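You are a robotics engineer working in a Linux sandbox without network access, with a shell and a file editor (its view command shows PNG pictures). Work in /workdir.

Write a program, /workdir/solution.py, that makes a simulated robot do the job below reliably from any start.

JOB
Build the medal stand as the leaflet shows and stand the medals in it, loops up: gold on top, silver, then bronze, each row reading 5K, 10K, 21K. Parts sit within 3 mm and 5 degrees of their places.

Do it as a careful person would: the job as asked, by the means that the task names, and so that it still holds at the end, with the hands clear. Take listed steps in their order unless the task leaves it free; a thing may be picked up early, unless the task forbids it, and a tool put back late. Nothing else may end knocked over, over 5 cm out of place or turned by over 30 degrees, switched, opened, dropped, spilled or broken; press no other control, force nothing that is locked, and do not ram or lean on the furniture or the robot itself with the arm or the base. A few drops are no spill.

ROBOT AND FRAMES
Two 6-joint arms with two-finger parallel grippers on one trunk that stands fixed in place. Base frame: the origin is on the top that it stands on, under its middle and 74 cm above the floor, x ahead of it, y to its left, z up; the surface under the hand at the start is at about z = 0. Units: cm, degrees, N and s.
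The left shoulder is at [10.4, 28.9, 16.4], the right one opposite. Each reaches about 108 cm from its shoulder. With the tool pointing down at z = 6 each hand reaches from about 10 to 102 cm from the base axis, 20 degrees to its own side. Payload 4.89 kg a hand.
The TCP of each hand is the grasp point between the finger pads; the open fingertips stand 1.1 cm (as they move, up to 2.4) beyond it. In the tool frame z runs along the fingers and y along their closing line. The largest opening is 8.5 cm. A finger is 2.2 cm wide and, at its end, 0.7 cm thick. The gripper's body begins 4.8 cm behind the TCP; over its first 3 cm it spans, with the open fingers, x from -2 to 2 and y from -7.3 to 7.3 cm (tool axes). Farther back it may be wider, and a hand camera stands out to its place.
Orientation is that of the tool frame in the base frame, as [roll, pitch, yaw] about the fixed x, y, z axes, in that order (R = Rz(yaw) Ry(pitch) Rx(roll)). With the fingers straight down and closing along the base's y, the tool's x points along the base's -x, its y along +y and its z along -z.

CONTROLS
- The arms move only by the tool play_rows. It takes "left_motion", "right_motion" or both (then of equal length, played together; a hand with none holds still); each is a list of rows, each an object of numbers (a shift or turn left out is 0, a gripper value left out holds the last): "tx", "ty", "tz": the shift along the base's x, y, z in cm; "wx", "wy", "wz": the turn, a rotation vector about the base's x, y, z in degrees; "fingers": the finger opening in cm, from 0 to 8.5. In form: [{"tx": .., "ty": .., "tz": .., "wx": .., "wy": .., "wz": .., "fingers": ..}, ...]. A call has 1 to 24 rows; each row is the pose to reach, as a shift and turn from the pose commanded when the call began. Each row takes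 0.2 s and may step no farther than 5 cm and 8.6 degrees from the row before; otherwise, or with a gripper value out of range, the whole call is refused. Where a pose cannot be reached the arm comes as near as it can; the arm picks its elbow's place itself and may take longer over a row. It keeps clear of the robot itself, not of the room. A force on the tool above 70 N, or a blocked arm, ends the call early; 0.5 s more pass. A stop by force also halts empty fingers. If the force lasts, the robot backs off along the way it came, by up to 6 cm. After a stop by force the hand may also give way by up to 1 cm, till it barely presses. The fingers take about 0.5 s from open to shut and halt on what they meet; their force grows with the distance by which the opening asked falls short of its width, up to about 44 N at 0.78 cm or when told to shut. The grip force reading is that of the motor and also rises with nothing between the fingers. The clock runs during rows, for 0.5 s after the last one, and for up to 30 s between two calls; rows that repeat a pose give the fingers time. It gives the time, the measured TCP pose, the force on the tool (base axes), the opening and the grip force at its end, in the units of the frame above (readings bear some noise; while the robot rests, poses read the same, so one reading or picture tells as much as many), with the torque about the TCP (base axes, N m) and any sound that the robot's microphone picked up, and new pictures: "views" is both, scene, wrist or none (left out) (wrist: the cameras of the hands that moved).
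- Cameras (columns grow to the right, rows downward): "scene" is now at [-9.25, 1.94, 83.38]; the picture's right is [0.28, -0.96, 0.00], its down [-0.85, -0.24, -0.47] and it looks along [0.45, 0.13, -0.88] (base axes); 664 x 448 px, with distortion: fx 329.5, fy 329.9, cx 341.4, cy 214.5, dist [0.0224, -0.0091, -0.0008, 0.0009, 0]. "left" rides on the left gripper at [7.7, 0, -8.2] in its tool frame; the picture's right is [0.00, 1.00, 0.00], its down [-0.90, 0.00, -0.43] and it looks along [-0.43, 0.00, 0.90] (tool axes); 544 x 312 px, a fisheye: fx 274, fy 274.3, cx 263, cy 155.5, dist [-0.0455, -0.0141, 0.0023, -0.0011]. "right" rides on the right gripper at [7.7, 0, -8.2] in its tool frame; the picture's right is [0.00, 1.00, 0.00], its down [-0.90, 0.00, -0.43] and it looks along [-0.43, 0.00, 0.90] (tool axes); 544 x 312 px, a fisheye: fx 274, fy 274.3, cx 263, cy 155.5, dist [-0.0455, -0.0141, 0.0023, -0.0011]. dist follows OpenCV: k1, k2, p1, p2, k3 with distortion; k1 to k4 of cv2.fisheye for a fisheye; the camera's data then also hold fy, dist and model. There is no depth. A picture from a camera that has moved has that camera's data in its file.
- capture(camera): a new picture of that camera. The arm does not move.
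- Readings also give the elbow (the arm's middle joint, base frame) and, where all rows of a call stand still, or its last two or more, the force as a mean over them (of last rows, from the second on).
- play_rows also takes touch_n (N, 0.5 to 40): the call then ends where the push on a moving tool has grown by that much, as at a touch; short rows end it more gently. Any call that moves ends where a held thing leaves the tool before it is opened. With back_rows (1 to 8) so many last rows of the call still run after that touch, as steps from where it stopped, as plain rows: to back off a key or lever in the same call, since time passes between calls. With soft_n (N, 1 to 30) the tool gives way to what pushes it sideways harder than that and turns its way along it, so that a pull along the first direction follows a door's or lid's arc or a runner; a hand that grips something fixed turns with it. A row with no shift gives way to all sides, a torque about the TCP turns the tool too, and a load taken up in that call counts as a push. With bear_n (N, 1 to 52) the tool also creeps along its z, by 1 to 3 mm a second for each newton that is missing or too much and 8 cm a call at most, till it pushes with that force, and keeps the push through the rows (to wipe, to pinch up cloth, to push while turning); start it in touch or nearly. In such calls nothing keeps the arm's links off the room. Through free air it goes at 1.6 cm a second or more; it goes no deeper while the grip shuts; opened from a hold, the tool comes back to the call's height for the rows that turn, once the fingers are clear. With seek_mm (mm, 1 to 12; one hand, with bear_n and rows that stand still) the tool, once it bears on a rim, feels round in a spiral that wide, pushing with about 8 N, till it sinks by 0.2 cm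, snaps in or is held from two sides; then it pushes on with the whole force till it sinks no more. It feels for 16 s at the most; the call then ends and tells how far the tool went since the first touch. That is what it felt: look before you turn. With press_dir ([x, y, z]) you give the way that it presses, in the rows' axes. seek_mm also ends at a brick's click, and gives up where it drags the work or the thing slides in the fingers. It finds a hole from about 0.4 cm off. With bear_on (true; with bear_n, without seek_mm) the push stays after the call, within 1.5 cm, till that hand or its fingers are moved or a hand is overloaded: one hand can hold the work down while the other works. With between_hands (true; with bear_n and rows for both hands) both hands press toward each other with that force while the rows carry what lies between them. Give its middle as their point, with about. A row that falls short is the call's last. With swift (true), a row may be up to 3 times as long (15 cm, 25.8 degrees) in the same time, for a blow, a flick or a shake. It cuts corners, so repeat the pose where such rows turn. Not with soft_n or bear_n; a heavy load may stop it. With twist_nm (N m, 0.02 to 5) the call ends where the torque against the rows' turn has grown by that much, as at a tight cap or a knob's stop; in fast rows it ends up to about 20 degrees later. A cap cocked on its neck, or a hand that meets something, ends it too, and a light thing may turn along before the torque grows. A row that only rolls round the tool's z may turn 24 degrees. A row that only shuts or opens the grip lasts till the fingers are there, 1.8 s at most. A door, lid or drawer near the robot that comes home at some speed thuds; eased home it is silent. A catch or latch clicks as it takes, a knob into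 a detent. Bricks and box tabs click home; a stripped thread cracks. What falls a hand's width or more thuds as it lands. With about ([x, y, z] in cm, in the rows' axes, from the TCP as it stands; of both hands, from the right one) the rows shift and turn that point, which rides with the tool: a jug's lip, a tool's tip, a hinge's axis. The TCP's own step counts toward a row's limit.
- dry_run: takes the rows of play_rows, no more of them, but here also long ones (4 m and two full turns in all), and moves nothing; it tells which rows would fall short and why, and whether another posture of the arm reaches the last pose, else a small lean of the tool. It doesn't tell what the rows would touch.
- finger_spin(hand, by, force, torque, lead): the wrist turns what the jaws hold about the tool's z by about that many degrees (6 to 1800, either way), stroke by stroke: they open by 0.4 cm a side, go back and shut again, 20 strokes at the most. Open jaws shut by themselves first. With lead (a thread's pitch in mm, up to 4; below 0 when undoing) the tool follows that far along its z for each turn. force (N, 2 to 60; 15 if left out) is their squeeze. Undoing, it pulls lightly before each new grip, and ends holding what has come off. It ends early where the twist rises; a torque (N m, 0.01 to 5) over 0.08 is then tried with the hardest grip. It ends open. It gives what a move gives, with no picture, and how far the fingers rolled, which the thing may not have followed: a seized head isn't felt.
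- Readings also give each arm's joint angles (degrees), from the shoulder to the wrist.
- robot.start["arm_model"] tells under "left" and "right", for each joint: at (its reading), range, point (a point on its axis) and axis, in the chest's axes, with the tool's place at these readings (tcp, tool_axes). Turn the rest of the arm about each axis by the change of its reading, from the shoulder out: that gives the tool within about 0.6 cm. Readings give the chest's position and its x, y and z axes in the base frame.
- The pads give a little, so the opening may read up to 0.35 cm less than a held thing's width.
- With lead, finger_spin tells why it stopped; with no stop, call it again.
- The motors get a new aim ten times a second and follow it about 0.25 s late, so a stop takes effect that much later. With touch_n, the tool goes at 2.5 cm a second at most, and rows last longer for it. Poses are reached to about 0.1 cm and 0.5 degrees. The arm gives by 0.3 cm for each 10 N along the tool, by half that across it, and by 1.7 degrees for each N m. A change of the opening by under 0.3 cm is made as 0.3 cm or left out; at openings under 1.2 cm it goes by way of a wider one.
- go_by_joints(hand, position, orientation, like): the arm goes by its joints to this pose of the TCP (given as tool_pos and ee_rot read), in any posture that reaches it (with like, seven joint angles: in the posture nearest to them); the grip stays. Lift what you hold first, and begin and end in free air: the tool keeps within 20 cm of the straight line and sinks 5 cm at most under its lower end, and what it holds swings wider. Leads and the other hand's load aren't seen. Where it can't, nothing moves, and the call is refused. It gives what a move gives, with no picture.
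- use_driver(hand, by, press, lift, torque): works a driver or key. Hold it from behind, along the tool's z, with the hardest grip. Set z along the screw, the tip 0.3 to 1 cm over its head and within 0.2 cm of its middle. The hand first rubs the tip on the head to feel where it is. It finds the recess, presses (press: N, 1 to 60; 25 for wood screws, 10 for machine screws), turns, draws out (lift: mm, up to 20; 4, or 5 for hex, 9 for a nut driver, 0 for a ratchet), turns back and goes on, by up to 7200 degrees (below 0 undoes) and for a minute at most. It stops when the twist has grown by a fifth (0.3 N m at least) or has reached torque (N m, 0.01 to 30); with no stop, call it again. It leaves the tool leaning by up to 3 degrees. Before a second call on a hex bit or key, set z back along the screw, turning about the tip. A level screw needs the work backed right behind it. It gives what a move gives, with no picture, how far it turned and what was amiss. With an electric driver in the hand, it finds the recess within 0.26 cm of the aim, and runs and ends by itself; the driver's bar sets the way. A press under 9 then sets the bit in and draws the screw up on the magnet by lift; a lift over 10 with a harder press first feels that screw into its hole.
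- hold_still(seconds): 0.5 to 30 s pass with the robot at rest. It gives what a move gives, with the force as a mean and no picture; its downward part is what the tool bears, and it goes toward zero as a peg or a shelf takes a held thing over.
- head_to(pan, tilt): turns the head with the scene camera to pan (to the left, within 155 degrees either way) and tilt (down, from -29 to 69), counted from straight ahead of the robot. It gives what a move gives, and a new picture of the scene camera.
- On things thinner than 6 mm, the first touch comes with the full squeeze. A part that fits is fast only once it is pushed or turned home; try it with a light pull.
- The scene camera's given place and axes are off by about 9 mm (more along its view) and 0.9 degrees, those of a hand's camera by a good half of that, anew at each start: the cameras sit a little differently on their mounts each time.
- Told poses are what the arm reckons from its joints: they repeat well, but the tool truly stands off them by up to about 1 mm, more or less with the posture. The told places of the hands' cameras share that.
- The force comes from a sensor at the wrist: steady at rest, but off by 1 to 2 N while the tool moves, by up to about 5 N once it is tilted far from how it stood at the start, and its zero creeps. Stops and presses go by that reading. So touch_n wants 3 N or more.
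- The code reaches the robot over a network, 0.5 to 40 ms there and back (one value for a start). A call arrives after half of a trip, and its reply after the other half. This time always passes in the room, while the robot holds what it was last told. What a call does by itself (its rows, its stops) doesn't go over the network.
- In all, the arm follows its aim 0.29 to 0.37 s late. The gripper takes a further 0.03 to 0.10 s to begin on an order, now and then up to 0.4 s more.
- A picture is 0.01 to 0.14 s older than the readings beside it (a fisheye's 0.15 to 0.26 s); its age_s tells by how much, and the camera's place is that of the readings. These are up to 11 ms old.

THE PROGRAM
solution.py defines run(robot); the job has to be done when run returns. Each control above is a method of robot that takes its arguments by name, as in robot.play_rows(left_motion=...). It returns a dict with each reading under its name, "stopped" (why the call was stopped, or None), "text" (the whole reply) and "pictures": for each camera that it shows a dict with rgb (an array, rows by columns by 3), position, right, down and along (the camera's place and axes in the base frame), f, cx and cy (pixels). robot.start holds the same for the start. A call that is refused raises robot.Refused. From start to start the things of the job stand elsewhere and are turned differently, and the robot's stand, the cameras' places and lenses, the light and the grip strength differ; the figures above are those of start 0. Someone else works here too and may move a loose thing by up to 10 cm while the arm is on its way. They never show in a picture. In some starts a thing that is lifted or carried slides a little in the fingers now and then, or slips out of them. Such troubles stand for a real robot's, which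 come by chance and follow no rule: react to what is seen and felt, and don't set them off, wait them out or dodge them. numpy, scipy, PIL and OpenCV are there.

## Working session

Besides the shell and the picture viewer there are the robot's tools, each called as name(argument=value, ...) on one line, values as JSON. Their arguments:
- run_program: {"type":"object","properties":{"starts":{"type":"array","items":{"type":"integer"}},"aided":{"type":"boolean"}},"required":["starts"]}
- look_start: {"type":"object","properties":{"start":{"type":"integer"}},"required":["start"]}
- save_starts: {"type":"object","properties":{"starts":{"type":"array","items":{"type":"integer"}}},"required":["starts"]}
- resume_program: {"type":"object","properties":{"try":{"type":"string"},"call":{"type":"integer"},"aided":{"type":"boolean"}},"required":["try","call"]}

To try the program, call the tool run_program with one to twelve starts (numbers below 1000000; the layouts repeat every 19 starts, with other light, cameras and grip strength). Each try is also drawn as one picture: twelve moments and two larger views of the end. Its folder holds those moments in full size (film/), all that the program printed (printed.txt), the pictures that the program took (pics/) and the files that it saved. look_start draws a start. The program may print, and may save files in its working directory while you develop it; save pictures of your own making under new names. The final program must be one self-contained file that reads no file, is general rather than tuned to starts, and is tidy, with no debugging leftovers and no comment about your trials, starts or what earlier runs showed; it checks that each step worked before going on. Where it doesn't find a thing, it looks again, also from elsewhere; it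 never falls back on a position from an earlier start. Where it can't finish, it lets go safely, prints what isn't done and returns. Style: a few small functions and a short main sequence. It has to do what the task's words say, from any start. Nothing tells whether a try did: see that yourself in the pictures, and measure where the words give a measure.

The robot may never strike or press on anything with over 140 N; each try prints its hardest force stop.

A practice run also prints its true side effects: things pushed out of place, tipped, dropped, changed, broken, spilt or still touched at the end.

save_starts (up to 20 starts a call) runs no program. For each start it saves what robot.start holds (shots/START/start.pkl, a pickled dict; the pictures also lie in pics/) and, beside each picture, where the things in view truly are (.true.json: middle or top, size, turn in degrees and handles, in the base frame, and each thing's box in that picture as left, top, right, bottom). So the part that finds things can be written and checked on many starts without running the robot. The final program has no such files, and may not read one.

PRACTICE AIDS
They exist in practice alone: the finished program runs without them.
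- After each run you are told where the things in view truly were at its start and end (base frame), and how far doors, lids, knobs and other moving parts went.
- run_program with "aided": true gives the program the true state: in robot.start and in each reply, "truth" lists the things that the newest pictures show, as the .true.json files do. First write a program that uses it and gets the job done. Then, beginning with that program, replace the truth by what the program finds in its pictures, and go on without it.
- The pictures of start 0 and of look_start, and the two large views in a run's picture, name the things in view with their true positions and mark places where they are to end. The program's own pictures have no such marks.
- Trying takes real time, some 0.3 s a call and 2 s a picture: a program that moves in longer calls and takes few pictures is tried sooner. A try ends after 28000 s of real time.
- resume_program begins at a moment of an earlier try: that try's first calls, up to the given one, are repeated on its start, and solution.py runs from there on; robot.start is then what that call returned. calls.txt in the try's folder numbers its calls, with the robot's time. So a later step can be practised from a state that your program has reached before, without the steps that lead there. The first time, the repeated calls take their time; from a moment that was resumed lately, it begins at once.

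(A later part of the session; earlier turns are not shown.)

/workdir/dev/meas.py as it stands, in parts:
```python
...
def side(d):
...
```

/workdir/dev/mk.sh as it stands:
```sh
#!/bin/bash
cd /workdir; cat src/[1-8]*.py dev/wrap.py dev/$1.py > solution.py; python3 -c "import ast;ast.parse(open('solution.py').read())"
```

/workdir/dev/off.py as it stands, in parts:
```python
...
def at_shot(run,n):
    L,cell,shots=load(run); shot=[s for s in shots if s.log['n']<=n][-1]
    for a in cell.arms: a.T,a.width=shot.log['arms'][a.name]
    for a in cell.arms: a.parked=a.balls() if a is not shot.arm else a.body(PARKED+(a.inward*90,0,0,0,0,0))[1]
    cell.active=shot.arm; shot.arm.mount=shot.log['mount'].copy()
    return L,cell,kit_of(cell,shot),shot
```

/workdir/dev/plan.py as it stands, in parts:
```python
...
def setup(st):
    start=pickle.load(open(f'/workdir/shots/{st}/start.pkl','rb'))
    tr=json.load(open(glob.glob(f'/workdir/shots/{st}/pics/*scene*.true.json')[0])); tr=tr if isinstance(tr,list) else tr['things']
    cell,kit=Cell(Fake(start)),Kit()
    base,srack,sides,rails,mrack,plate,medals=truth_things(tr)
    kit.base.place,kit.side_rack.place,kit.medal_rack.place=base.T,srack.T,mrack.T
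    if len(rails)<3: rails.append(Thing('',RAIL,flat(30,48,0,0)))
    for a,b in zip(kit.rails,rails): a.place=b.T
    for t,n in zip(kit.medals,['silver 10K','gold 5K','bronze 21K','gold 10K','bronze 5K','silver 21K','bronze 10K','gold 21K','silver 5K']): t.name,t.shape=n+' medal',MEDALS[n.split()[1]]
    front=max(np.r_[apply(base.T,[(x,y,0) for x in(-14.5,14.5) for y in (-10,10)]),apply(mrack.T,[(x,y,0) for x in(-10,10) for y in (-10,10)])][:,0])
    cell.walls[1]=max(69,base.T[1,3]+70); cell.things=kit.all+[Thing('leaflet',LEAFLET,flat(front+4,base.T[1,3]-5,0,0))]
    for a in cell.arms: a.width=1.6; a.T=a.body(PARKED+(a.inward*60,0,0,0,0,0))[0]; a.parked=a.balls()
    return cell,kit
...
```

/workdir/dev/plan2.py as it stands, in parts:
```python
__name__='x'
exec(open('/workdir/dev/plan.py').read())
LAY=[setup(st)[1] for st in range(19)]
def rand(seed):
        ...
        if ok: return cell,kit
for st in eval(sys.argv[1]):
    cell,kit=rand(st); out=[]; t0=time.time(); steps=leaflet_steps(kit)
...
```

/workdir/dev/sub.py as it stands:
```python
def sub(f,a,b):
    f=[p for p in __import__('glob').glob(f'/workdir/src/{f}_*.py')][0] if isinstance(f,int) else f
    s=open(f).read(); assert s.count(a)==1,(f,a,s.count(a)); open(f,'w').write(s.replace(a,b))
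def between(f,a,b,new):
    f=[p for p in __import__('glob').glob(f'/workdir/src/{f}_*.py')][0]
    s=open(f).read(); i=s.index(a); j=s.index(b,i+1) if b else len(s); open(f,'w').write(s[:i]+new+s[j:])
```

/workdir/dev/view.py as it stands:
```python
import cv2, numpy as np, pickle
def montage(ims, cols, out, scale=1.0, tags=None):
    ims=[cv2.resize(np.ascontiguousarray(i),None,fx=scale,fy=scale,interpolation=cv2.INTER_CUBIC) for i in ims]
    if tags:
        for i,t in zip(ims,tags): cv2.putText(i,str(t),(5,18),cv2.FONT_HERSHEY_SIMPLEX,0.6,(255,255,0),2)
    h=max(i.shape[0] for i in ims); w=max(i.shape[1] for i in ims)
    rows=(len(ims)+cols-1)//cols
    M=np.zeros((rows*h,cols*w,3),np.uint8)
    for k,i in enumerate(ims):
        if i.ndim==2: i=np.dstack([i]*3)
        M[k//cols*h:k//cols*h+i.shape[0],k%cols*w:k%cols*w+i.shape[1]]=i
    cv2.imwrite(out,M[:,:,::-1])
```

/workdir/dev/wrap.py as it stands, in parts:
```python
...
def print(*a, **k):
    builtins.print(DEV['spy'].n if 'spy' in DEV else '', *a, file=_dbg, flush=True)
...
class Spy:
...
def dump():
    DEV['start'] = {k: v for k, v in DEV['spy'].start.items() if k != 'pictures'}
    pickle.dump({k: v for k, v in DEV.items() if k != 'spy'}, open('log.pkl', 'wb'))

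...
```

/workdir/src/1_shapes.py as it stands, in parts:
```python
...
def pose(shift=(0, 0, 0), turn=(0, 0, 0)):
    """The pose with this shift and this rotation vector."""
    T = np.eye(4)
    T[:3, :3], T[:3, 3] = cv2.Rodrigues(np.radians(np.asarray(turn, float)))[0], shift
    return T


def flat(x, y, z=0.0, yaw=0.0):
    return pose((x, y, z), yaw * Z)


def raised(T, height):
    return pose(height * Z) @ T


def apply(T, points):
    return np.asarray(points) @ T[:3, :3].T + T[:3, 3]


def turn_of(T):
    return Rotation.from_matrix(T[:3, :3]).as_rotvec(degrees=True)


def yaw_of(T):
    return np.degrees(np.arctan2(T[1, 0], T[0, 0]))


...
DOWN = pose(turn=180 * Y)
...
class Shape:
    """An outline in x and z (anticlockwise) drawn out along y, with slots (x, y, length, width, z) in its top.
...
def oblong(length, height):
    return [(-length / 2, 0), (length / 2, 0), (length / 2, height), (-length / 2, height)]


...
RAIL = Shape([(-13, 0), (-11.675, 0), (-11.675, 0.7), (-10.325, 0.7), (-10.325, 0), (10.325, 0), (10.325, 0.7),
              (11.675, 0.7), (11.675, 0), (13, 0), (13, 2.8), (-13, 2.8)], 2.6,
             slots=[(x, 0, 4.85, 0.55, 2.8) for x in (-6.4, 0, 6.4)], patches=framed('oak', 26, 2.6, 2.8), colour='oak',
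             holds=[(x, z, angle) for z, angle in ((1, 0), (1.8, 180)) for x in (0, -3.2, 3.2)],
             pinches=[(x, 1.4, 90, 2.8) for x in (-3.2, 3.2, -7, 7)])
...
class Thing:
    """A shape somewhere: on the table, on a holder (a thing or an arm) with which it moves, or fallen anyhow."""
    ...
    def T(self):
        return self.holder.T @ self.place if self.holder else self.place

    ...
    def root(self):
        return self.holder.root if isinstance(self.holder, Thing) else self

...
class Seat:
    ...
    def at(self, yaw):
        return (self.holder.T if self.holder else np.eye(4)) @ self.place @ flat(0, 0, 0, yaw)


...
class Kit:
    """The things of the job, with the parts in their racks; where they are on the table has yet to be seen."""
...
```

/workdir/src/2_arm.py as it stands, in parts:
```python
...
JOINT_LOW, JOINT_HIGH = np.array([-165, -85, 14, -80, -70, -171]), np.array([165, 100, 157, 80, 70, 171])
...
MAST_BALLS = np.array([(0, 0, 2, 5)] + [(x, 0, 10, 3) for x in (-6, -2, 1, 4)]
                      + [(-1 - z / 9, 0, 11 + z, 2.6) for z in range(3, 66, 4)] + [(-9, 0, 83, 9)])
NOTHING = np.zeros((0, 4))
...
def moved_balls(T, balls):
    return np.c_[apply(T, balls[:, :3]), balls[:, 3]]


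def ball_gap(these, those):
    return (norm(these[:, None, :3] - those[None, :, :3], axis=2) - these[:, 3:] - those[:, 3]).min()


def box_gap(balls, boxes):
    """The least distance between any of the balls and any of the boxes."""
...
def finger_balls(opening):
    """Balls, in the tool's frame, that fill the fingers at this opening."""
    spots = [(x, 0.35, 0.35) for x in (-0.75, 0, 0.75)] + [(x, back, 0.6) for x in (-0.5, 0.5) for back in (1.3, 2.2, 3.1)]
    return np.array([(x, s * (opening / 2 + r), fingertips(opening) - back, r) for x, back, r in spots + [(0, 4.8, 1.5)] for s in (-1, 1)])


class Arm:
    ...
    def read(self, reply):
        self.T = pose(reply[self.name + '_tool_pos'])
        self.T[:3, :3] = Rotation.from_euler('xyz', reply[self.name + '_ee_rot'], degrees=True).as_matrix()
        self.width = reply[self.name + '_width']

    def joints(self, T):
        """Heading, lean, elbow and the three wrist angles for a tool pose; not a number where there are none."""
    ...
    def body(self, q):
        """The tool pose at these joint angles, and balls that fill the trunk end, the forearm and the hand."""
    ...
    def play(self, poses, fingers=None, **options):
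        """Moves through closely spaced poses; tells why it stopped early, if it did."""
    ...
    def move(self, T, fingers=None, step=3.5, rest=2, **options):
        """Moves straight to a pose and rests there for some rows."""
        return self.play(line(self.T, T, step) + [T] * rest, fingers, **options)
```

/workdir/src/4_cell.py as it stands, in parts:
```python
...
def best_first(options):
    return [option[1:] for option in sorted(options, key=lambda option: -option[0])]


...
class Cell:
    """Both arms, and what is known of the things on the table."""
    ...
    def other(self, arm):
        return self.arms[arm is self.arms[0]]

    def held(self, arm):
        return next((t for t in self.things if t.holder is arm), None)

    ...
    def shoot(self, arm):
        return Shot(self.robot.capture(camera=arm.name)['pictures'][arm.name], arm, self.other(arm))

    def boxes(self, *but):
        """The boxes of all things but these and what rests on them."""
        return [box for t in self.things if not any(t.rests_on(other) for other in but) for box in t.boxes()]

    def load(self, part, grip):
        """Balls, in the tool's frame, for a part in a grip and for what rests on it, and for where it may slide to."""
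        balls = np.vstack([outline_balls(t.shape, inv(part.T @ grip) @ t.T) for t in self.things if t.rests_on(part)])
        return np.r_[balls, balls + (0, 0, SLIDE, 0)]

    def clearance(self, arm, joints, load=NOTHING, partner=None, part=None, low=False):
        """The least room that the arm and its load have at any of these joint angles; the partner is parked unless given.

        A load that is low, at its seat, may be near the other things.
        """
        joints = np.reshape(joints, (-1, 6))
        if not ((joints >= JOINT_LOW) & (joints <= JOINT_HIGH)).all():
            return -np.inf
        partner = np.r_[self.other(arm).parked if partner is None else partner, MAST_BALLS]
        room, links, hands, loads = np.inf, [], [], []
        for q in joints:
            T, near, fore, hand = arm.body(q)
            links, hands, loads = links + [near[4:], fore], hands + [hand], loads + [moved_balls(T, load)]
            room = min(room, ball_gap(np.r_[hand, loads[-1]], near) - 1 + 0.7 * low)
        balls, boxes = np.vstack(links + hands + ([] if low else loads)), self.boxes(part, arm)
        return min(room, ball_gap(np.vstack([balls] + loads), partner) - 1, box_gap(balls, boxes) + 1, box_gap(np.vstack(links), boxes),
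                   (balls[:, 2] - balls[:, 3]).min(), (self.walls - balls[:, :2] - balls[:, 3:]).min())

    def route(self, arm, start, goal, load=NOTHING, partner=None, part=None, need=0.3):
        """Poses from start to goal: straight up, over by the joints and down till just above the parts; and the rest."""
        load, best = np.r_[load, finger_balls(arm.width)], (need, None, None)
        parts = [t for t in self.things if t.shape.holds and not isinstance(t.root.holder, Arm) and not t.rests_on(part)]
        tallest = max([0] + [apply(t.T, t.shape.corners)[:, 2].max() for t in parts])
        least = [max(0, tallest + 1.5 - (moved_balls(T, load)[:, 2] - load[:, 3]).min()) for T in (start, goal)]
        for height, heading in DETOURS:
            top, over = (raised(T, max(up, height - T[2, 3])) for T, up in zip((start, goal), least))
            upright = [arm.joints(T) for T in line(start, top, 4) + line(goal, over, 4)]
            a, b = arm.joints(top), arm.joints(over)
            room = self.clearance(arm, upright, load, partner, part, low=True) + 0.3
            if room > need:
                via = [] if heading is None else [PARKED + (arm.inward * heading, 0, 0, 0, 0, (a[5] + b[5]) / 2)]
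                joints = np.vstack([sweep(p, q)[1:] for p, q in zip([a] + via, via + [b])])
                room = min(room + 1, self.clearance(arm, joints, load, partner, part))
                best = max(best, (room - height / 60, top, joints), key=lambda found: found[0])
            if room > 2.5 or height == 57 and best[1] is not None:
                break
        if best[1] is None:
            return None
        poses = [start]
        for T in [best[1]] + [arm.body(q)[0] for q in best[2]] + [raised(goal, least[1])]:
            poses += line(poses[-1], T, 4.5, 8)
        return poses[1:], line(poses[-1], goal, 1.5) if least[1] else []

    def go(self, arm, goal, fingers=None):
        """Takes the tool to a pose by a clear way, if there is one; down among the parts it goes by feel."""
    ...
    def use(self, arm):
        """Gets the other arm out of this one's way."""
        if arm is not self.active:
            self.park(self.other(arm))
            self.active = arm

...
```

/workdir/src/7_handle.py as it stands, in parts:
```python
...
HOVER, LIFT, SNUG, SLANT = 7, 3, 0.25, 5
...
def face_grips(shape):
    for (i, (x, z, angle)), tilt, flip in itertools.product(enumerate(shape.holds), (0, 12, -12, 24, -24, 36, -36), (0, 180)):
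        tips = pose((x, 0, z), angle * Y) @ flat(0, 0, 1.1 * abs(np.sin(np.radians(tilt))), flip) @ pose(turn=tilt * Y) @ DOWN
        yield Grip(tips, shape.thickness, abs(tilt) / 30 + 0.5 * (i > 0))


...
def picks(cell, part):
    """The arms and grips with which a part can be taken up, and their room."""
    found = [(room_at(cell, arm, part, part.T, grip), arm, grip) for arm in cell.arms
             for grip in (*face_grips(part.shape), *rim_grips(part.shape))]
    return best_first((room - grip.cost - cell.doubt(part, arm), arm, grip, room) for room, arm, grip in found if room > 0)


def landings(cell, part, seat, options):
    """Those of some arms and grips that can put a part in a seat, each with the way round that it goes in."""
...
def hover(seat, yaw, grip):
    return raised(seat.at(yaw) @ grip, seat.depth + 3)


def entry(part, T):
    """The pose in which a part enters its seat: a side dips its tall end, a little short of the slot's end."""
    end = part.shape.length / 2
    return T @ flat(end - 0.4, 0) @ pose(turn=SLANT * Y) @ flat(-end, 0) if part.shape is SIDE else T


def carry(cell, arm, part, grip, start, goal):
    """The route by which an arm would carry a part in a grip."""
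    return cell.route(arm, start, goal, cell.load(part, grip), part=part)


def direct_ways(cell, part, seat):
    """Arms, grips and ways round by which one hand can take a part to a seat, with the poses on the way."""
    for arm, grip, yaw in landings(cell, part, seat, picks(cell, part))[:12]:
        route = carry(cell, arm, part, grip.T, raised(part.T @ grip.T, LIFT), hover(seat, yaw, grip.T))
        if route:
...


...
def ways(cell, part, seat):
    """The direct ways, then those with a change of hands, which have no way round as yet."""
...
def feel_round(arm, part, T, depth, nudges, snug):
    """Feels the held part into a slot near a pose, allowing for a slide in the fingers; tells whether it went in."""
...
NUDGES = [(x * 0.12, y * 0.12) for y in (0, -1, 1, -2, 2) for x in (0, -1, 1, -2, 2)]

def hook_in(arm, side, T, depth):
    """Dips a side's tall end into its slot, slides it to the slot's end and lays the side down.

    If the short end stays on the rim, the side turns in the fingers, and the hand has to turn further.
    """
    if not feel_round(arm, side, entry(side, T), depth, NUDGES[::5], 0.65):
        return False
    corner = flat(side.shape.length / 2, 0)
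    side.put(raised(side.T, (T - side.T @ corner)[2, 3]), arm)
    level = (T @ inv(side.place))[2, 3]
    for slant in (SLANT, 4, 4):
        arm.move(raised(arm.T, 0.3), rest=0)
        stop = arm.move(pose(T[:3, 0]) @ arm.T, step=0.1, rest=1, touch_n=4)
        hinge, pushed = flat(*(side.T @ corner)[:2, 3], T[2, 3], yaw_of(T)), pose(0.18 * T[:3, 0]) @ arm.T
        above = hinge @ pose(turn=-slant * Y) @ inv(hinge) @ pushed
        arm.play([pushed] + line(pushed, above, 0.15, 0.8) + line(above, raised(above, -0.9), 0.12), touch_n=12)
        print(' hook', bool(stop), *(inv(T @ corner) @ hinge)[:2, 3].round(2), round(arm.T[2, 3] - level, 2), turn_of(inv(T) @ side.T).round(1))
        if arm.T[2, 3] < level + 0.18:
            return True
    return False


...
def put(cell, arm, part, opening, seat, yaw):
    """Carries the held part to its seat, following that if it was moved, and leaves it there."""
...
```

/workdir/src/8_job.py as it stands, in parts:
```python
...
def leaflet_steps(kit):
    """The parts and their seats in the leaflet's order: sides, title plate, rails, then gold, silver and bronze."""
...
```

```bash
cd /workdir && cat > dev/e9.py <<'EOF'

def run(robot):
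    cell, kit = Cell(Spy(robot)), Kit()
    try:
        for arm in cell.arms:
            arm.move(raised(arm.T, max(0, 42 - arm.T[2, 3])), 1.2)
        arm = cell.arms[0]
        cell.things = [Thing('unseen', Shape(oblong(40, 27), 150), flat(60, 0))]
        cell.use(arm)
        for x, y, yaw in ((30, 55, 0), (30, 25, 0), (52, 10, 0), (30, -5, 0), (30, -5, 100), (30, 20, 0)):
            cell.go(arm, flat(x, y, 48, yaw) @ pose(turn=15 * Y) @ DOWN, 1.2)
            A = arm.T
            a = cell.shoot(arm)
            arm.read(cell.robot.hold_still(seconds=1.5))
            b = cell.shoot(arm)
            g = [np.float32(s.lens['rgb'].sum(2))[20:190, 120:420] for s in (a, b)]
            W = np.eye(2, 3, dtype=np.float32)
            cv2.findTransformECC(g[0], g[1], W, cv2.MOTION_EUCLIDEAN)
            print('age', a.lens.get('age_s'), (W @ (150, 85, 1) - (150, 85)).round(2), round(np.degrees(W[1, 0]), 3), (inv(A) @ arm.T)[:3, 3].round(3), turn_of(inv(A) @ arm.T).round(2), (np.array(a.lens['position']) - b.lens['position']).round(3))
    except Exception:
        print(traceback.format_exc())
    finally:
        dump()
EOF
dev/mk.sh e9; python3 - <<'EOF'
import pickle,glob
for r in sorted(glob.glob('/workdir/runs/015*')):
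    L=pickle.load(open(r+'/log.pkl','rb')); print(r[-7:],[s['pic'].get('age_s') for s in L['shots'][5:12]])
EOF
```

```text
start20 [0.237, 0.246, 0.193, 0.213, 0.216, 0.223, 0.22]
start21 [0.207, 0.206, 0.201, 0.2, 0.194, 0.209, 0.183]
start23 [0.165, 0.176, 0.215, 0.203, 0.208, 0.216, 0.2]
start24 [0.218, 0.224, 0.218, 0.224, 0.215, 0.208, 0.219]
start25 [0.188, 0.185, 0.23, 0.251, 0.256, 0.229, 0.239]
start26 [0.213, 0.214, 0.181, 0.182, 0.191, 0.178, 0.204]
start27 [0.207, 0.184, 0.215, 0.215, 0.214, 0.212, 0.215]
start34 [0.208, 0.197, 0.212, 0.211, 0.196, 0.215, 0.215]
```

run_program(starts=[26], aided=true)

```text
start 26: the program ran to its end; ended at 55 s after 39 calls; force stops 0; side effects: none; picture: runs/016_start26/film.png
truly, at the start (base frame, cm): medal stand base middle [25.3, 8.7, 1.0], turned -172.0 degrees; stepped side middle [36.2, 33.2, 6.1], turned -67.0 degrees; stepped side middle [38.1, 28.6, 6.1], turned -67.0 degrees; slotted rail middle [33.0, 65.7, 1.4], turned 2.0 degrees; slotted rail middle [40.4, 46.1, 1.4], turned -14.0 degrees; slotted rail middle [41.6, 55.4, 1.4], turned 2.0 degrees; title plate middle [14.1, -17.8, 2.3], turned -94.0 degrees; round bronze medal middle [24.1, -18.4, 3.5], turned -94.0 degrees; six sided bronze medal middle [28.7, -25.1, 3.4], turned -94.0 degrees; square bronze medal middle [19.5, -11.7, 3.3], turned -94.0 degrees; round silver medal middle [29.5, -12.3, 3.5], turned -94.0 degrees; six sided silver medal middle [18.7, -24.5, 3.4], turned -94.0 degrees; square silver medal middle [24.5, -12.0, 3.3], turned -94.0 degrees; round gold medal middle [19.1, -18.1, 3.5], turned -94.0 degrees; six sided gold medal middle [23.7, -24.8, 3.4], turned -94.0 degrees; square gold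 medal middle [29.1, -18.7, 3.3], turned -94.0 degrees
truly, at the end (base frame, cm): medal stand base middle [25.3, 8.7, 1.0], turned -172.0 degrees; stepped side middle [36.2, 33.2, 6.1], turned -67.0 degrees; stepped side middle [38.1, 28.6, 6.1], turned -67.0 degrees; slotted rail middle [33.0, 65.7, 1.4], turned 2.0 degrees; slotted rail middle [40.4, 46.1, 1.4], turned -14.0 degrees; slotted rail middle [41.6, 55.4, 1.4], turned 2.0 degrees; title plate middle [14.1, -17.8, 2.3], turned -94.0 degrees; round bronze medal middle [24.1, -18.4, 3.5], turned -94.0 degrees; six sided bronze medal middle [28.7, -25.1, 3.4], turned -94.0 degrees; square bronze medal middle [19.5, -11.7, 3.3], turned -94.0 degrees; round silver medal middle [29.5, -12.3, 3.5], turned -94.0 degrees; six sided silver medal middle [18.7, -24.5, 3.4], turned -94.0 degrees; square silver medal middle [24.5, -12.0, 3.3], turned -94.0 degrees; round gold medal middle [19.1, -18.1, 3.5], turned -94.0 degrees; six sided gold medal middle [23.7, -24.8, 3.4], turned -94.0 degrees; square gold medal middle [29.1, -18.7, 3.3], turned -94.0 degrees
```

```bash
cd /workdir && cat runs/016_start26/dbg.txt | cut -c1-200; grep -E "NONE|HAND" plan_r.txt | tail -n +8; wc -l plan_r.txt
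```

```text
11 age 0.197 [-0.02 -0.03] -0.001 [ 0.003  0.    -0.01 ] [ 0.03  0.   -0.1 ] [0. 0. 0.]
17 age 0.182 [-0.04 -0.01] -0.0 [-0.003  0.     0.01 ] [-0.1  0.   0. ] [0. 0. 0.]
22 age 0.208 [-0.06  0.  ] -0.001 [ 0.003  0.    -0.01 ] [-0.  0. -0.] [0. 0. 0.]
27 age 0.193 [0.05 0.01] -0.0 [-0.01  -0.    -0.003] [-0.1  0.  -0. ] [0. 0. 0.]
33 age 0.188 [-0.02  0.01] 0.0 [0. 0. 0.] [-0. -0.  0.] [ 0.   -0.01  0.  ]
39 age 0.187 [ 0.02 -0.02] -0.001 [-0.01   0.    -0.003] [0. 0. 0.] [0. 0. 0.]
29 B (18,-2,5) S (44,22,-7) M (29,-27,-4) R (31,33,-4) (33,38,-1) (28,52,-9) r NONE l r NONE l l l l l l l l l l 242s
33 B (27,-2,-170) S (38,21,23) M (32,-33,22) R (15,31,1) (40,39,-2) (31,52,0) l l l NONE l l l r r r r r r r r 93s
38 plan_r.txt
```

```bash
cd /workdir && pkill -f plan2.py; python3 - <<'EOF'
exec(open('/workdir/dev/sub.py').read())
sub(4,'''        room, links, hands, loads = np.inf, [], [], []
''','''        room, links, hands, loads = (joints[:, 2].min() - JOINT_LOW[2] - 3) / 10, [], [], []
''')
sub(4,'''        load, best = np.r_[load, finger_balls(arm.width)], (need, None, None)
''','''        load, found = np.r_[load, finger_balls(arm.width)], []
''')
sub(4,'''                best = max(best, (room - height / 60, top, joints), key=lambda found: found[0])
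            if room > 2.5 or height == 57 and best[1] is not None:
                break
        if best[1] is None:
            return None
        poses = [start]
        for T in [best[1]] + [arm.body(q)[0] for q in best[2]] + [raised(goal, least[1])]:
''','''                found += [(room - height / 60, top, joints)] * int(room > need)
            if room > 2.5 or height == 57 and found:
                break
        if not found:
            return None
        poses, (top, joints) = [start], best_first(found)[0]
        for T in [top] + [arm.body(q)[0] for q in joints] + [raised(goal, least[1])]:
''')
s=open('/workdir/dev/plan2.py').read()
open('/workdir/dev/plan2.py','w').write(s.replace("for st in eval(sys.argv[1]):","for st in eval(sys.argv[1]) if 'plan2' in sys.argv[0] else ():"))
EOF
cat > dev/t49.py <<'EOF'
exec(open('/workdir/dev/plan2.py').read())
for st,k in ((10,3),(16,3),(25,3),(33,3),(3,3),(29,4),(17,4)):
    cell,kit=rand(st); steps=leaflet_steps(kit)
    part,seat=steps[k]
    o0=picks(cell,part)
    for p,s in steps[:k]: p.put(s.at(0),s.holder)
    o=picks(cell,part); l=landings(cell,part,seat,o); C=lambda o:dict(collections.Counter(a[0].name for a in o))
    free=[(a,g,1.5) for a in cell.arms for g in face_grips(RAIL)]
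    print(st,part.T[:2,3].round(),round(yaw_of(part.T)),seat.at(0)[:2,3].round(),'picks at first',C(o0),'picks',C(o),'free land',C(landings(cell,part,seat,free)),'land',C(l),'direct',C(direct_ways(cell,part,seat)))
EOF
OMP_NUM_THREADS=1 python3 dev/t49.py
```

```text
10 [15. 31.] 1 [29. -4.] picks at first {'right': 24} picks {'right': 24} free land {'left': 84, 'right': 84} land {'right': 48} direct {}
16 [45. 55.] -153 [21. -2.] picks at first {'left': 22} picks {'left': 22} free land {'left': 64, 'right': 64} land {'left': 42} direct {}
25 [17. 32.] 1 [23.  2.] picks at first {'right': 27, 'left': 1} picks {'right': 27, 'left': 1} free land {'left': 74, 'right': 74} land {'right': 49, 'left': 1} direct {}
33 [15. 31.] 1 [27.  1.] picks at first {'right': 24} picks {'right': 24} free land {'left': 80, 'right': 80} land {'right': 46} direct {}
3 [45. 59.] -153 [17.  3.] picks at first {'left': 29} picks {'left': 29} free land {'left': 58, 'right': 58} land {'left': 45} direct {}
29 [33. 38.] -1 [18. -1.] picks at first {'right': 24, 'left': 22} picks {'right': 24, 'left': 22} free land {'left': 62, 'right': 62} land {'right': 44, 'left': 33} direct {}
17 [30. 45.] 6 [19. -1.] picks at first {'left': 20, 'right': 6} picks {'left': 20, 'right': 6} free land {'left': 66, 'right': 66} land {'left': 31, 'right': 12} direct {}
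```

```bash
cd /workdir && cat >> dev/off.py <<'EOF'
def why(self, arm, joints, load=NOTHING, partner=None, part=None, low=False):
    joints=np.reshape(joints,(-1,6))
    bad=~((joints>=JOINT_LOW)&(joints<=JOINT_HIGH))
    if bad.any(): return 'lim%s'%np.flatnonzero(bad.any(0))
    partner=self.other(arm).parked if partner is None else partner; out=[]
    for i,q in enumerate(joints):
        T,near,fore,hand=arm.body(q); ld=moved_balls(T,load); links=np.r_[near[4:],fore]; b=np.vstack([links,hand]+([] if low else [ld])); boxes=self.boxes(part,arm)
        for k,v in dict(reach=(q[2]-17)/10,selfhand=ball_gap(hand,near)-1+.7*low,selfload=ball_gap(ld,near)-1+.7*low,partner=ball_gap(np.r_[b,ld],partner)-1,mast=ball_gap(np.r_[b,ld],MAST_BALLS)-1,box=box_gap(b,boxes)+1,linkbox=box_gap(links,boxes),wall=(self.walls-b[:,:2]-b[:,3:]).min()).items(): out.append((v,k,i))
    v,k,i=min(out); return '%s%.1f@%d/%d'%(k,v,i,len(joints))
def trace():
    _c=Cell.clearance
    def c(self,*a,**k):
        print(('L:' if k.get('low') else '')+why(self,*a,**k),end=' '); return _c(self,*a,**k)
    Cell.clearance=c; return _c
EOF
cat > dev/t49.py <<'EOF'
exec(open('/workdir/dev/plan2.py').read())
for st,k in ((10,3),(16,3),(3,3),(29,4),(17,4)):
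    cell,kit=rand(st); steps=leaflet_steps(kit)
    part,seat=steps[k]
    for p,s in steps[:k]: p.put(s.at(0),s.holder)
    l=landings(cell,part,seat,picks(cell,part))
    for arm,grip,yaw in l[:2]:
        _c=trace(); print('\n',st,arm.name,yaw,end=': ')
        carry(cell,arm,part,grip.T,raised(part.T@grip.T,LIFT),hover(seat,yaw,grip.T)); Cell.clearance=_c
EOF
OMP_NUM_THREADS=1 python3 dev/t49.py | cut -c1-520
```

```text
 10 right 0: L:partner-2.0@3/6 L:partner-2.1@2/7 L:partner-2.1@2/11 L:partner-2.0@2/15 L:lim[1 2] L:lim[1 2] L:partner-2.1@2/11 L:partner-2.1@2/11 L:partner-2.1@2/11 L:partner-2.1@2/11 L:lim[1 2] L:lim[1 2] L:lim[1 2] L:lim[1 2] 
 10 right 180: L:partner-2.0@3/6 L:partner-2.1@2/7 L:partner-2.1@2/11 L:partner-2.0@2/15 L:lim[1 2] L:lim[1 2] L:partner-2.1@2/11 L:partner-2.1@2/11 L:partner-2.1@2/11 L:partner-2.1@2/11 L:lim[1 2] L:lim[1 2] L:lim[1 2] L:lim[1 2] 
 16 left 0: L:mast-0.9@4/6 L:mast-0.9@4/7 L:mast-0.9@6/11 L:mast-0.9@8/15 L:mast-0.9@10/19 L:mast-0.9@13/25 L:mast-0.9@6/11 L:mast-0.9@6/11 L:mast-0.9@6/11 L:mast-0.9@6/11 L:mast-0.9@13/25 L:mast-0.9@13/25 L:mast-0.9@13/25 L:mast-0.9@13/25 
 16 left 0: L:mast-0.9@4/6 L:mast-0.9@4/7 L:mast-0.9@6/11 L:mast-0.9@8/15 L:mast-0.9@10/19 L:mast-0.9@13/25 L:mast-0.9@6/11 L:mast-0.9@6/11 L:mast-0.9@6/11 L:mast-0.9@6/11 L:mast-0.9@13/25 L:mast-0.9@13/25 L:mast-0.9@13/25 L:mast-0.9@13/25 
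 3 left 0: L:mast-2.9@4/6 L:mast-3.0@4/7 L:mast-3.0@6/11 L:mast-3.0@8/15 L:mast-3.0@10/19 L:mast-3.0@13/25 L:mast-3.0@6/11 L:mast-3.0@6/11 L:mast-3.0@6/11 L:mast-3.0@6/11 L:mast-3.0@13/25 L:mast-3.0@13/25 L:mast-3.0@13/25 L:mast-3.0@13/25 
 3 left 0: L:mast-2.9@4/6 L:mast-3.0@4/7 L:mast-3.0@6/11 L:mast-3.0@8/15 L:mast-3.0@10/19 L:mast-3.0@13/25 L:mast-3.0@6/11 L:mast-3.0@6/11 L:mast-3.0@6/11 L:mast-3.0@6/11 L:mast-3.0@13/25 L:mast-3.0@13/25 L:mast-3.0@13/25 L:mast-3.0@13/25 
 29 right 0: L:mast-3.1@4/6 L:mast-2.0@4/6 L:lim[1 2] L:lim[1 2] L:lim[1 2] L:lim[1 2] L:lim[1 2] L:lim[1 2] L:lim[1 2] L:lim[1 2] L:lim[1 2] L:lim[1 2] L:lim[1 2] L:lim[1 2] 
 29 right 0: L:mast-3.1@4/6 L:mast-2.0@4/6 L:lim[1 2] L:lim[1 2] L:lim[1 2] L:lim[1 2] L:lim[1 2] L:lim[1 2] L:lim[1 2] L:lim[1 2] L:lim[1 2] L:lim[1 2] L:lim[1 2] L:lim[1 2] 
 17 left 0: L:mast-2.2@4/6 L:mast-1.4@4/6 L:mast-1.6@6/10 L:mast-1.5@8/14 L:mast-1.2@10/18 L:mast-1.3@13/24 L:mast-1.6@6/10 L:mast-1.6@6/10 L:mast-1.6@6/10 L:mast-1.6@6/10 L:mast-1.3@13/24 L:mast-1.3@13/24 L:mast-1.3@13/24 L:mast-1.3@13/24 
 17 left 0: L:mast-2.2@4/6 L:mast-1.4@4/6 L:mast-1.6@6/10 L:mast-1.5@8/14 L:mast-1.2@10/18 L:mast-1.3@13/24 L:mast-1.6@6/10 L:mast-1.6@6/10 L:mast-1.6@6/10 L:mast-1.6@6/10 L:mast-1.3@13/24 L:mast-1.3@13/24 L:mast-1.3@13/24 L:mast-1.3@13/24 
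```

```bash
cd /workdir && python3 - <<'EOF'
exec(open('/workdir/dev/sub.py').read())
sub(4,'''        return min(room, ball_gap(np.vstack([balls] + loads), partner) - 1, box_gap(balls, boxes) + 1, box_gap(np.vstack(links), boxes),
''','''        return min(room, ball_gap(balls, partner) - 1, box_gap(balls, boxes) + 1, box_gap(np.vstack(links), boxes),
''')
sub(4,'''            room = min(room, ball_gap(np.r_[hand, loads[-1]], near) - 1 + 0.7 * low)
''','''            room = min(room, ball_gap(np.r_[hand, loads[-1]], near) - 1 + 0.7 * low, ball_gap(np.r_[hand, loads[-1]], partner) + 0.5)
''')
s=open('/workdir/dev/plan.py').read()
open('/workdir/dev/plan.py','w').write(s.replace("a.inward*60","a.inward*90"))
EOF
cat > dev/t50.py <<'EOF'
__name__='x'
exec(open('/workdir/dev/plan.py').read())
import re
K={st:setup(st)[1] for st in range(19)}
for r in sorted(glob.glob('runs/*_start*')):
    if not os.path.exists(r+'/dbg.txt'): continue
    k=K[int(r.split('start')[1])%19]; P={'side rack':[k.side_rack],'medal rack':[k.medal_rack],'rail':k.rails,'base':[k.base]}
    out=[]
    for l in open(r+'/dbg.txt'):
        m=re.match(r'(\d+) +locate (.*) ([\d.]+) \[(.*)\]',l)
        if m:
            p=np.array(m[4].split(),float); d=min(norm(t.T[:2,3]-p) for t in P[m[2]])
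            if d>1: out.append((m[1],m[2],m[3],p.tolist()))
    if out: print(r,out)
EOF
OMP_NUM_THREADS=1 python3 dev/t50.py | cut -c1-250;  (OMP_NUM_THREADS=1 timeout 3000 python3 dev/plan.py "range(0,19)" > plan19.txt 2>&1 &)
```

```text
runs/010_start15 [('59', 'rail', '0.87', [31.5, 49.3])]
runs/011_start1 [('264', 'base', '0.7', [16.8, 16.4])]
runs/011_start15 [('59', 'rail', '0.89', [31.5, 49.3])]
runs/013_start15 [('60', 'rail', '0.88', [31.5, 49.3])]
runs/014_start15 [('60', 'rail', '0.89', [31.5, 49.3])]
runs/015_start34 [('60', 'rail', '0.84', [31.5, 49.4])]
```

```bash
cd /workdir && python3 - <<'EOF'
exec(open('/workdir/dev/sub.py').read())
sub(7,'''def hook_in(arm, side, T, depth):''','''def grip_lower(arm, part, distance):
    """Takes a new hold, lower down, on a part that stands."""
    T = part.T
    arm.play([arm.T] * 2, arm.width + 0.6)
    arm.move(raised(arm.T, -distance), step=0.4, touch_n=4)
    arm.play([arm.T] * 2, 0)
    part.put(T, arm)


def hook_in(arm, side, T, depth):''')
sub(7,'''    if not feel_round(arm, side, entry(side, T), depth, NUDGES[::5], 0.65):
        return False
    corner = flat(side.shape.length / 2, 0)
    side.put(raised(side.T, (T - side.T @ corner)[2, 3]), arm)
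''','''    as_taken, corner = side.place, flat(side.shape.length / 2, 0)
    if not feel_round(arm, side, entry(side, T), depth, NUDGES[::5], 0.65):
        return False
    side.put(raised(side.T, (T - side.T @ corner)[2, 3]), arm)
    slid = (arm.T @ as_taken - side.T)[2, 3]
    if slid > 0.8:
        grip_lower(arm, side, slid)
''')
EOF
cat > dev/e10.py <<'EOF'

RNG = np.random.default_rng()
MOVES, DROPS = 5, 0
PLAN = {}
def displace(cell, root):
    T = root.place
    for _ in range(50):
        a, r = RNG.uniform(0, 6.28), RNG.uniform(1.5, 10)
        root.place = flat(r * np.cos(a), r * np.sin(a)) @ T @ flat(0, 0, 0, RNG.uniform(-15, 15))
        pts = np.vstack([apply(root.T, np.linspace((-root.shape.length / 2, s * root.shape.thickness / 2, 1), (root.shape.length / 2, s * root.shape.thickness / 2, 1), 30)) for s in (-1, 0, 1)])
        if box_gap(np.c_[pts, np.zeros(len(pts))], cell.boxes(root)) > 1 and pts[:, 0].min() > 11:
            print('MOVE', root.name, (root.place - T)[:2, 3].round(1)); return
    root.place = T
_take_up, _put, _steps, _go = take_up, put, leaflet_steps, Cell.go
def leaflet_steps(kit):
    steps = _steps(kit)
    parts = [p for p, _ in steps]
    w = np.array([2] * 6 + [1] * 9) / 21
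    for i in RNG.choice(15, MOVES, replace=False, p=w): PLAN[parts[i]] = RNG.choice(['pick', 'put'])
    for i in RNG.choice(15, DROPS, replace=False): PLAN[parts[i]] = 'drop'
    return steps
def take_up(cell, part, seat):
    if PLAN.get(part) == 'pick':
        del PLAN[part]; T = part.root.place; displace(cell, part.root)
        if not any(ways(cell, part, seat)): part.root.place = T; print('UNDO')
    return _take_up(cell, part, seat)
def put(cell, arm, part, opening, seat, yaw):
    if PLAN.get(part) == 'put' and seat.holder:
        del PLAN[part]; root = seat.holder.root; T = root.place; displace(cell, root)
        if not carry(cell, arm, part, inv(part.place), arm.T, hover(seat, yaw, inv(part.place))): root.place = T; print('UNDO')
    return _put(cell, arm, part, opening, seat, yaw)
def go(self, arm, goal, fingers=None):
    part = self.held(arm)
    if PLAN.get(part) == 'drop':
        del PLAN[part]
        route = self.route(arm, arm.T, goal, self.load(part, inv(part.place)))
        if route:
            poses = route[0] + route[1]
            k = RNG.integers(1, len(route[0]) + 1)
            print('DROP at', k, len(poses), poses[k - 1][:3, 3].round(1))
            if k > 12: arm.play(poses[:k - 10]); poses, k = poses[k - 10:], 10
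            rows = arm.rows((poses + [goal] * 3)[:k + 2])
            for r in rows[-3:]: r['fingers'] = part.shape.thickness + 2.5
            arm.read(self.robot.play_rows(**{arm.name + '_motion': rows}))
            arm.play([arm.T] * 2, 0)
    return _go(self, arm, goal, fingers)
Cell.go = go
_run = run
def run(robot):
    try:
        _run(Spy(robot))
    except Exception:
        print(traceback.format_exc())
    finally:
        dump()
EOF
sed 's/MOVES, DROPS = 5, 0/MOVES, DROPS = 0, 3/' dev/e10.py > dev/e11.py; dev/mk.sh e10; sleep 420; cat plan19.txt | cut -c1-170
```

```text
0 r0.0h23 r0.0h23 r0.0h21 l0.4h20 l0.4h19 l0.0h19 l0.0h25 l0.0h30 l0.0h28 l0.0h28 l0.0h29 l0.0h26 l0.0h28 l0.0h28 l0.0h26 10s
1 *l1.2h36 *l0.4h42 *l1.2h19 r0.0h24 r0.4h23 r0.0h24 r0.0h36 r0.0h39 r1.7h59 r0.0h26 r0.0h31 r0.0h29 r0.0h27 r0.0h31 r0.0h27 l0.0h29 l0.0h30 r0.0h27 127s
2 r0.0h26 r0.0h23 r0.0h21 l0.0h20 l0.0h28 l0.0h23 l0.0h25 l0.0h30 l0.0h28 l0.0h30 l0.0h30 l0.0h27 l0.0h31 l0.0h32 l0.0h27 10s
3 l0.0h25 l0.0h23 l0.8h19 l0.0h23 l0.0h36 l0.0h29 l0.4h22 r0.0h26 r0.0h26 r0.0h27 r0.4h28 r0.0h26 r0.0h28 r0.0h27 l0.0h29 9s
4 r0.0h24 r0.0h24 l0.0h21 l0.0h29 l0.0h21 l0.4h21 l0.0h22 l0.0h28 l0.0h28 l0.0h27 l0.0h28 l0.0h28 l0.0h28 l0.0h31 l0.0h28 10s
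5 *l0.5h20 *l0.0h37 *l0.0h39 l0.0h23 r0.0h24 r0.0h20 r0.0h20 r0.0h23 r0.0h25 r0.0h24 r0.0h29 r0.0h27 r0.0h26 r0.0h28 r0.0h26 r0.0h27 r0.0h27 r0.0h26 44s
6 l0.0h23 l0.8h23 l0.0h20 l0.0h22 l0.0h29 l0.0h23 l0.0h25 l0.0h32 l0.0h30 l0.0h28 l0.0h30 l0.0h27 l0.0h28 r0.0h26 r0.0h26 11s
7 r0.0h25 r0.0h26 l0.0h22 l0.0h19 l0.0h28 l0.0h36 l0.0h22 l0.0h28 l0.0h27 l0.0h27 l0.0h28 l0.0h27 l0.0h28 l0.0h30 l0.0h27 10s
8 l0.0h24 l0.0h23 l0.0h22 l0.0h20 l0.0h21 l0.0h37 l0.0h23 l0.4h28 l0.0h30 l0.0h29 l0.0h29 l0.0h28 l0.0h29 r0.0h28 r0.0h27 10s
9 r0.0h24 r0.5h25 l0.0h20 l0.0h37 l0.0h30 l0.4h22 l0.0h25 l0.0h31 l0.0h28 l0.0h28 l0.0h29 l0.0h27 l0.0h28 l0.0h29 l0.0h26 10s
10 l0.0h23 l0.0h23 l0.0h20 l0.0h22 l0.0h20 l0.0h19 l0.0h26 l0.0h31 l0.0h28 l0.0h28 l0.0h30 l0.0h27 l0.0h28 l0.0h29 l0.0h26 10s
11 r0.0h24 r0.0h25 l0.0h21 l0.0h22 l0.0h28 l0.0h37 l0.0h23 l0.0h27 l0.0h26 l0.0h27 l0.0h27 l0.0h26 l0.0h28 l0.0h28 l0.0h26 10s
12 l0.0h23 l0.0h25 l0.0h22 l0.0h20 l0.4h21 l0.8h28 l0.0h23 l0.0h28 l0.0h26 l0.0h28 l0.0h29 l0.0h26 l0.0h29 l0.0h30 l0.0h26 10s
13 r0.0h23 r0.0h24 r0.0h21 l0.0h28 l0.0h20 l0.0h20 l0.0h26 l0.0h31 l0.0h28 l0.0h28 l0.0h30 l0.0h27 l0.0h28 l0.0h29 l0.0h26 10s
14 r0.0h23 r0.0h23 r0.0h21 l0.0h20 l0.0h20 l0.0h19 l0.0h26 l0.0h30 l0.0h28 l0.0h29 l0.0h29 l0.0h27 l0.0h28 l0.0h29 l0.0h26 11s
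15 l0.0h26 l0.0h23 l0.4h21 r0.0h22 r0.0h24 l0.4h31 l0.0h24 l0.4h29 l0.0h27 l0.0h29 l0.4h29 l0.0h26 l0.0h30 r0.0h27 l0.0h26 9s
16 l0.0h24 l0.0h23 l0.0h21 l0.0h30 l0.0h21 l0.0h29 l0.0h22 l0.4h27 l0.0h29 l0.0h28 l0.0h29 l0.0h28 l0.0h28 r0.0h28 r0.0h27 11s
17 l0.0h25 l0.0h23 l0.4h19 l0.0h36 l0.0h20 r0.0h26 r0.4h23 r0.0h26 r0.0h26 r0.0h26 r0.0h27 r0.0h27 r0.0h27 r0.0h26 l0.0h28 10s
18 l0.0h28 l0.0h23 l0.0h20 l0.0h22 l0.0h19 l0.0h21 l0.0h23 l0.0h30 l0.0h29 l0.0h27 l0.0h29 l0.0h27 l0.0h27 r0.0h28 l0.0h27 9s
```

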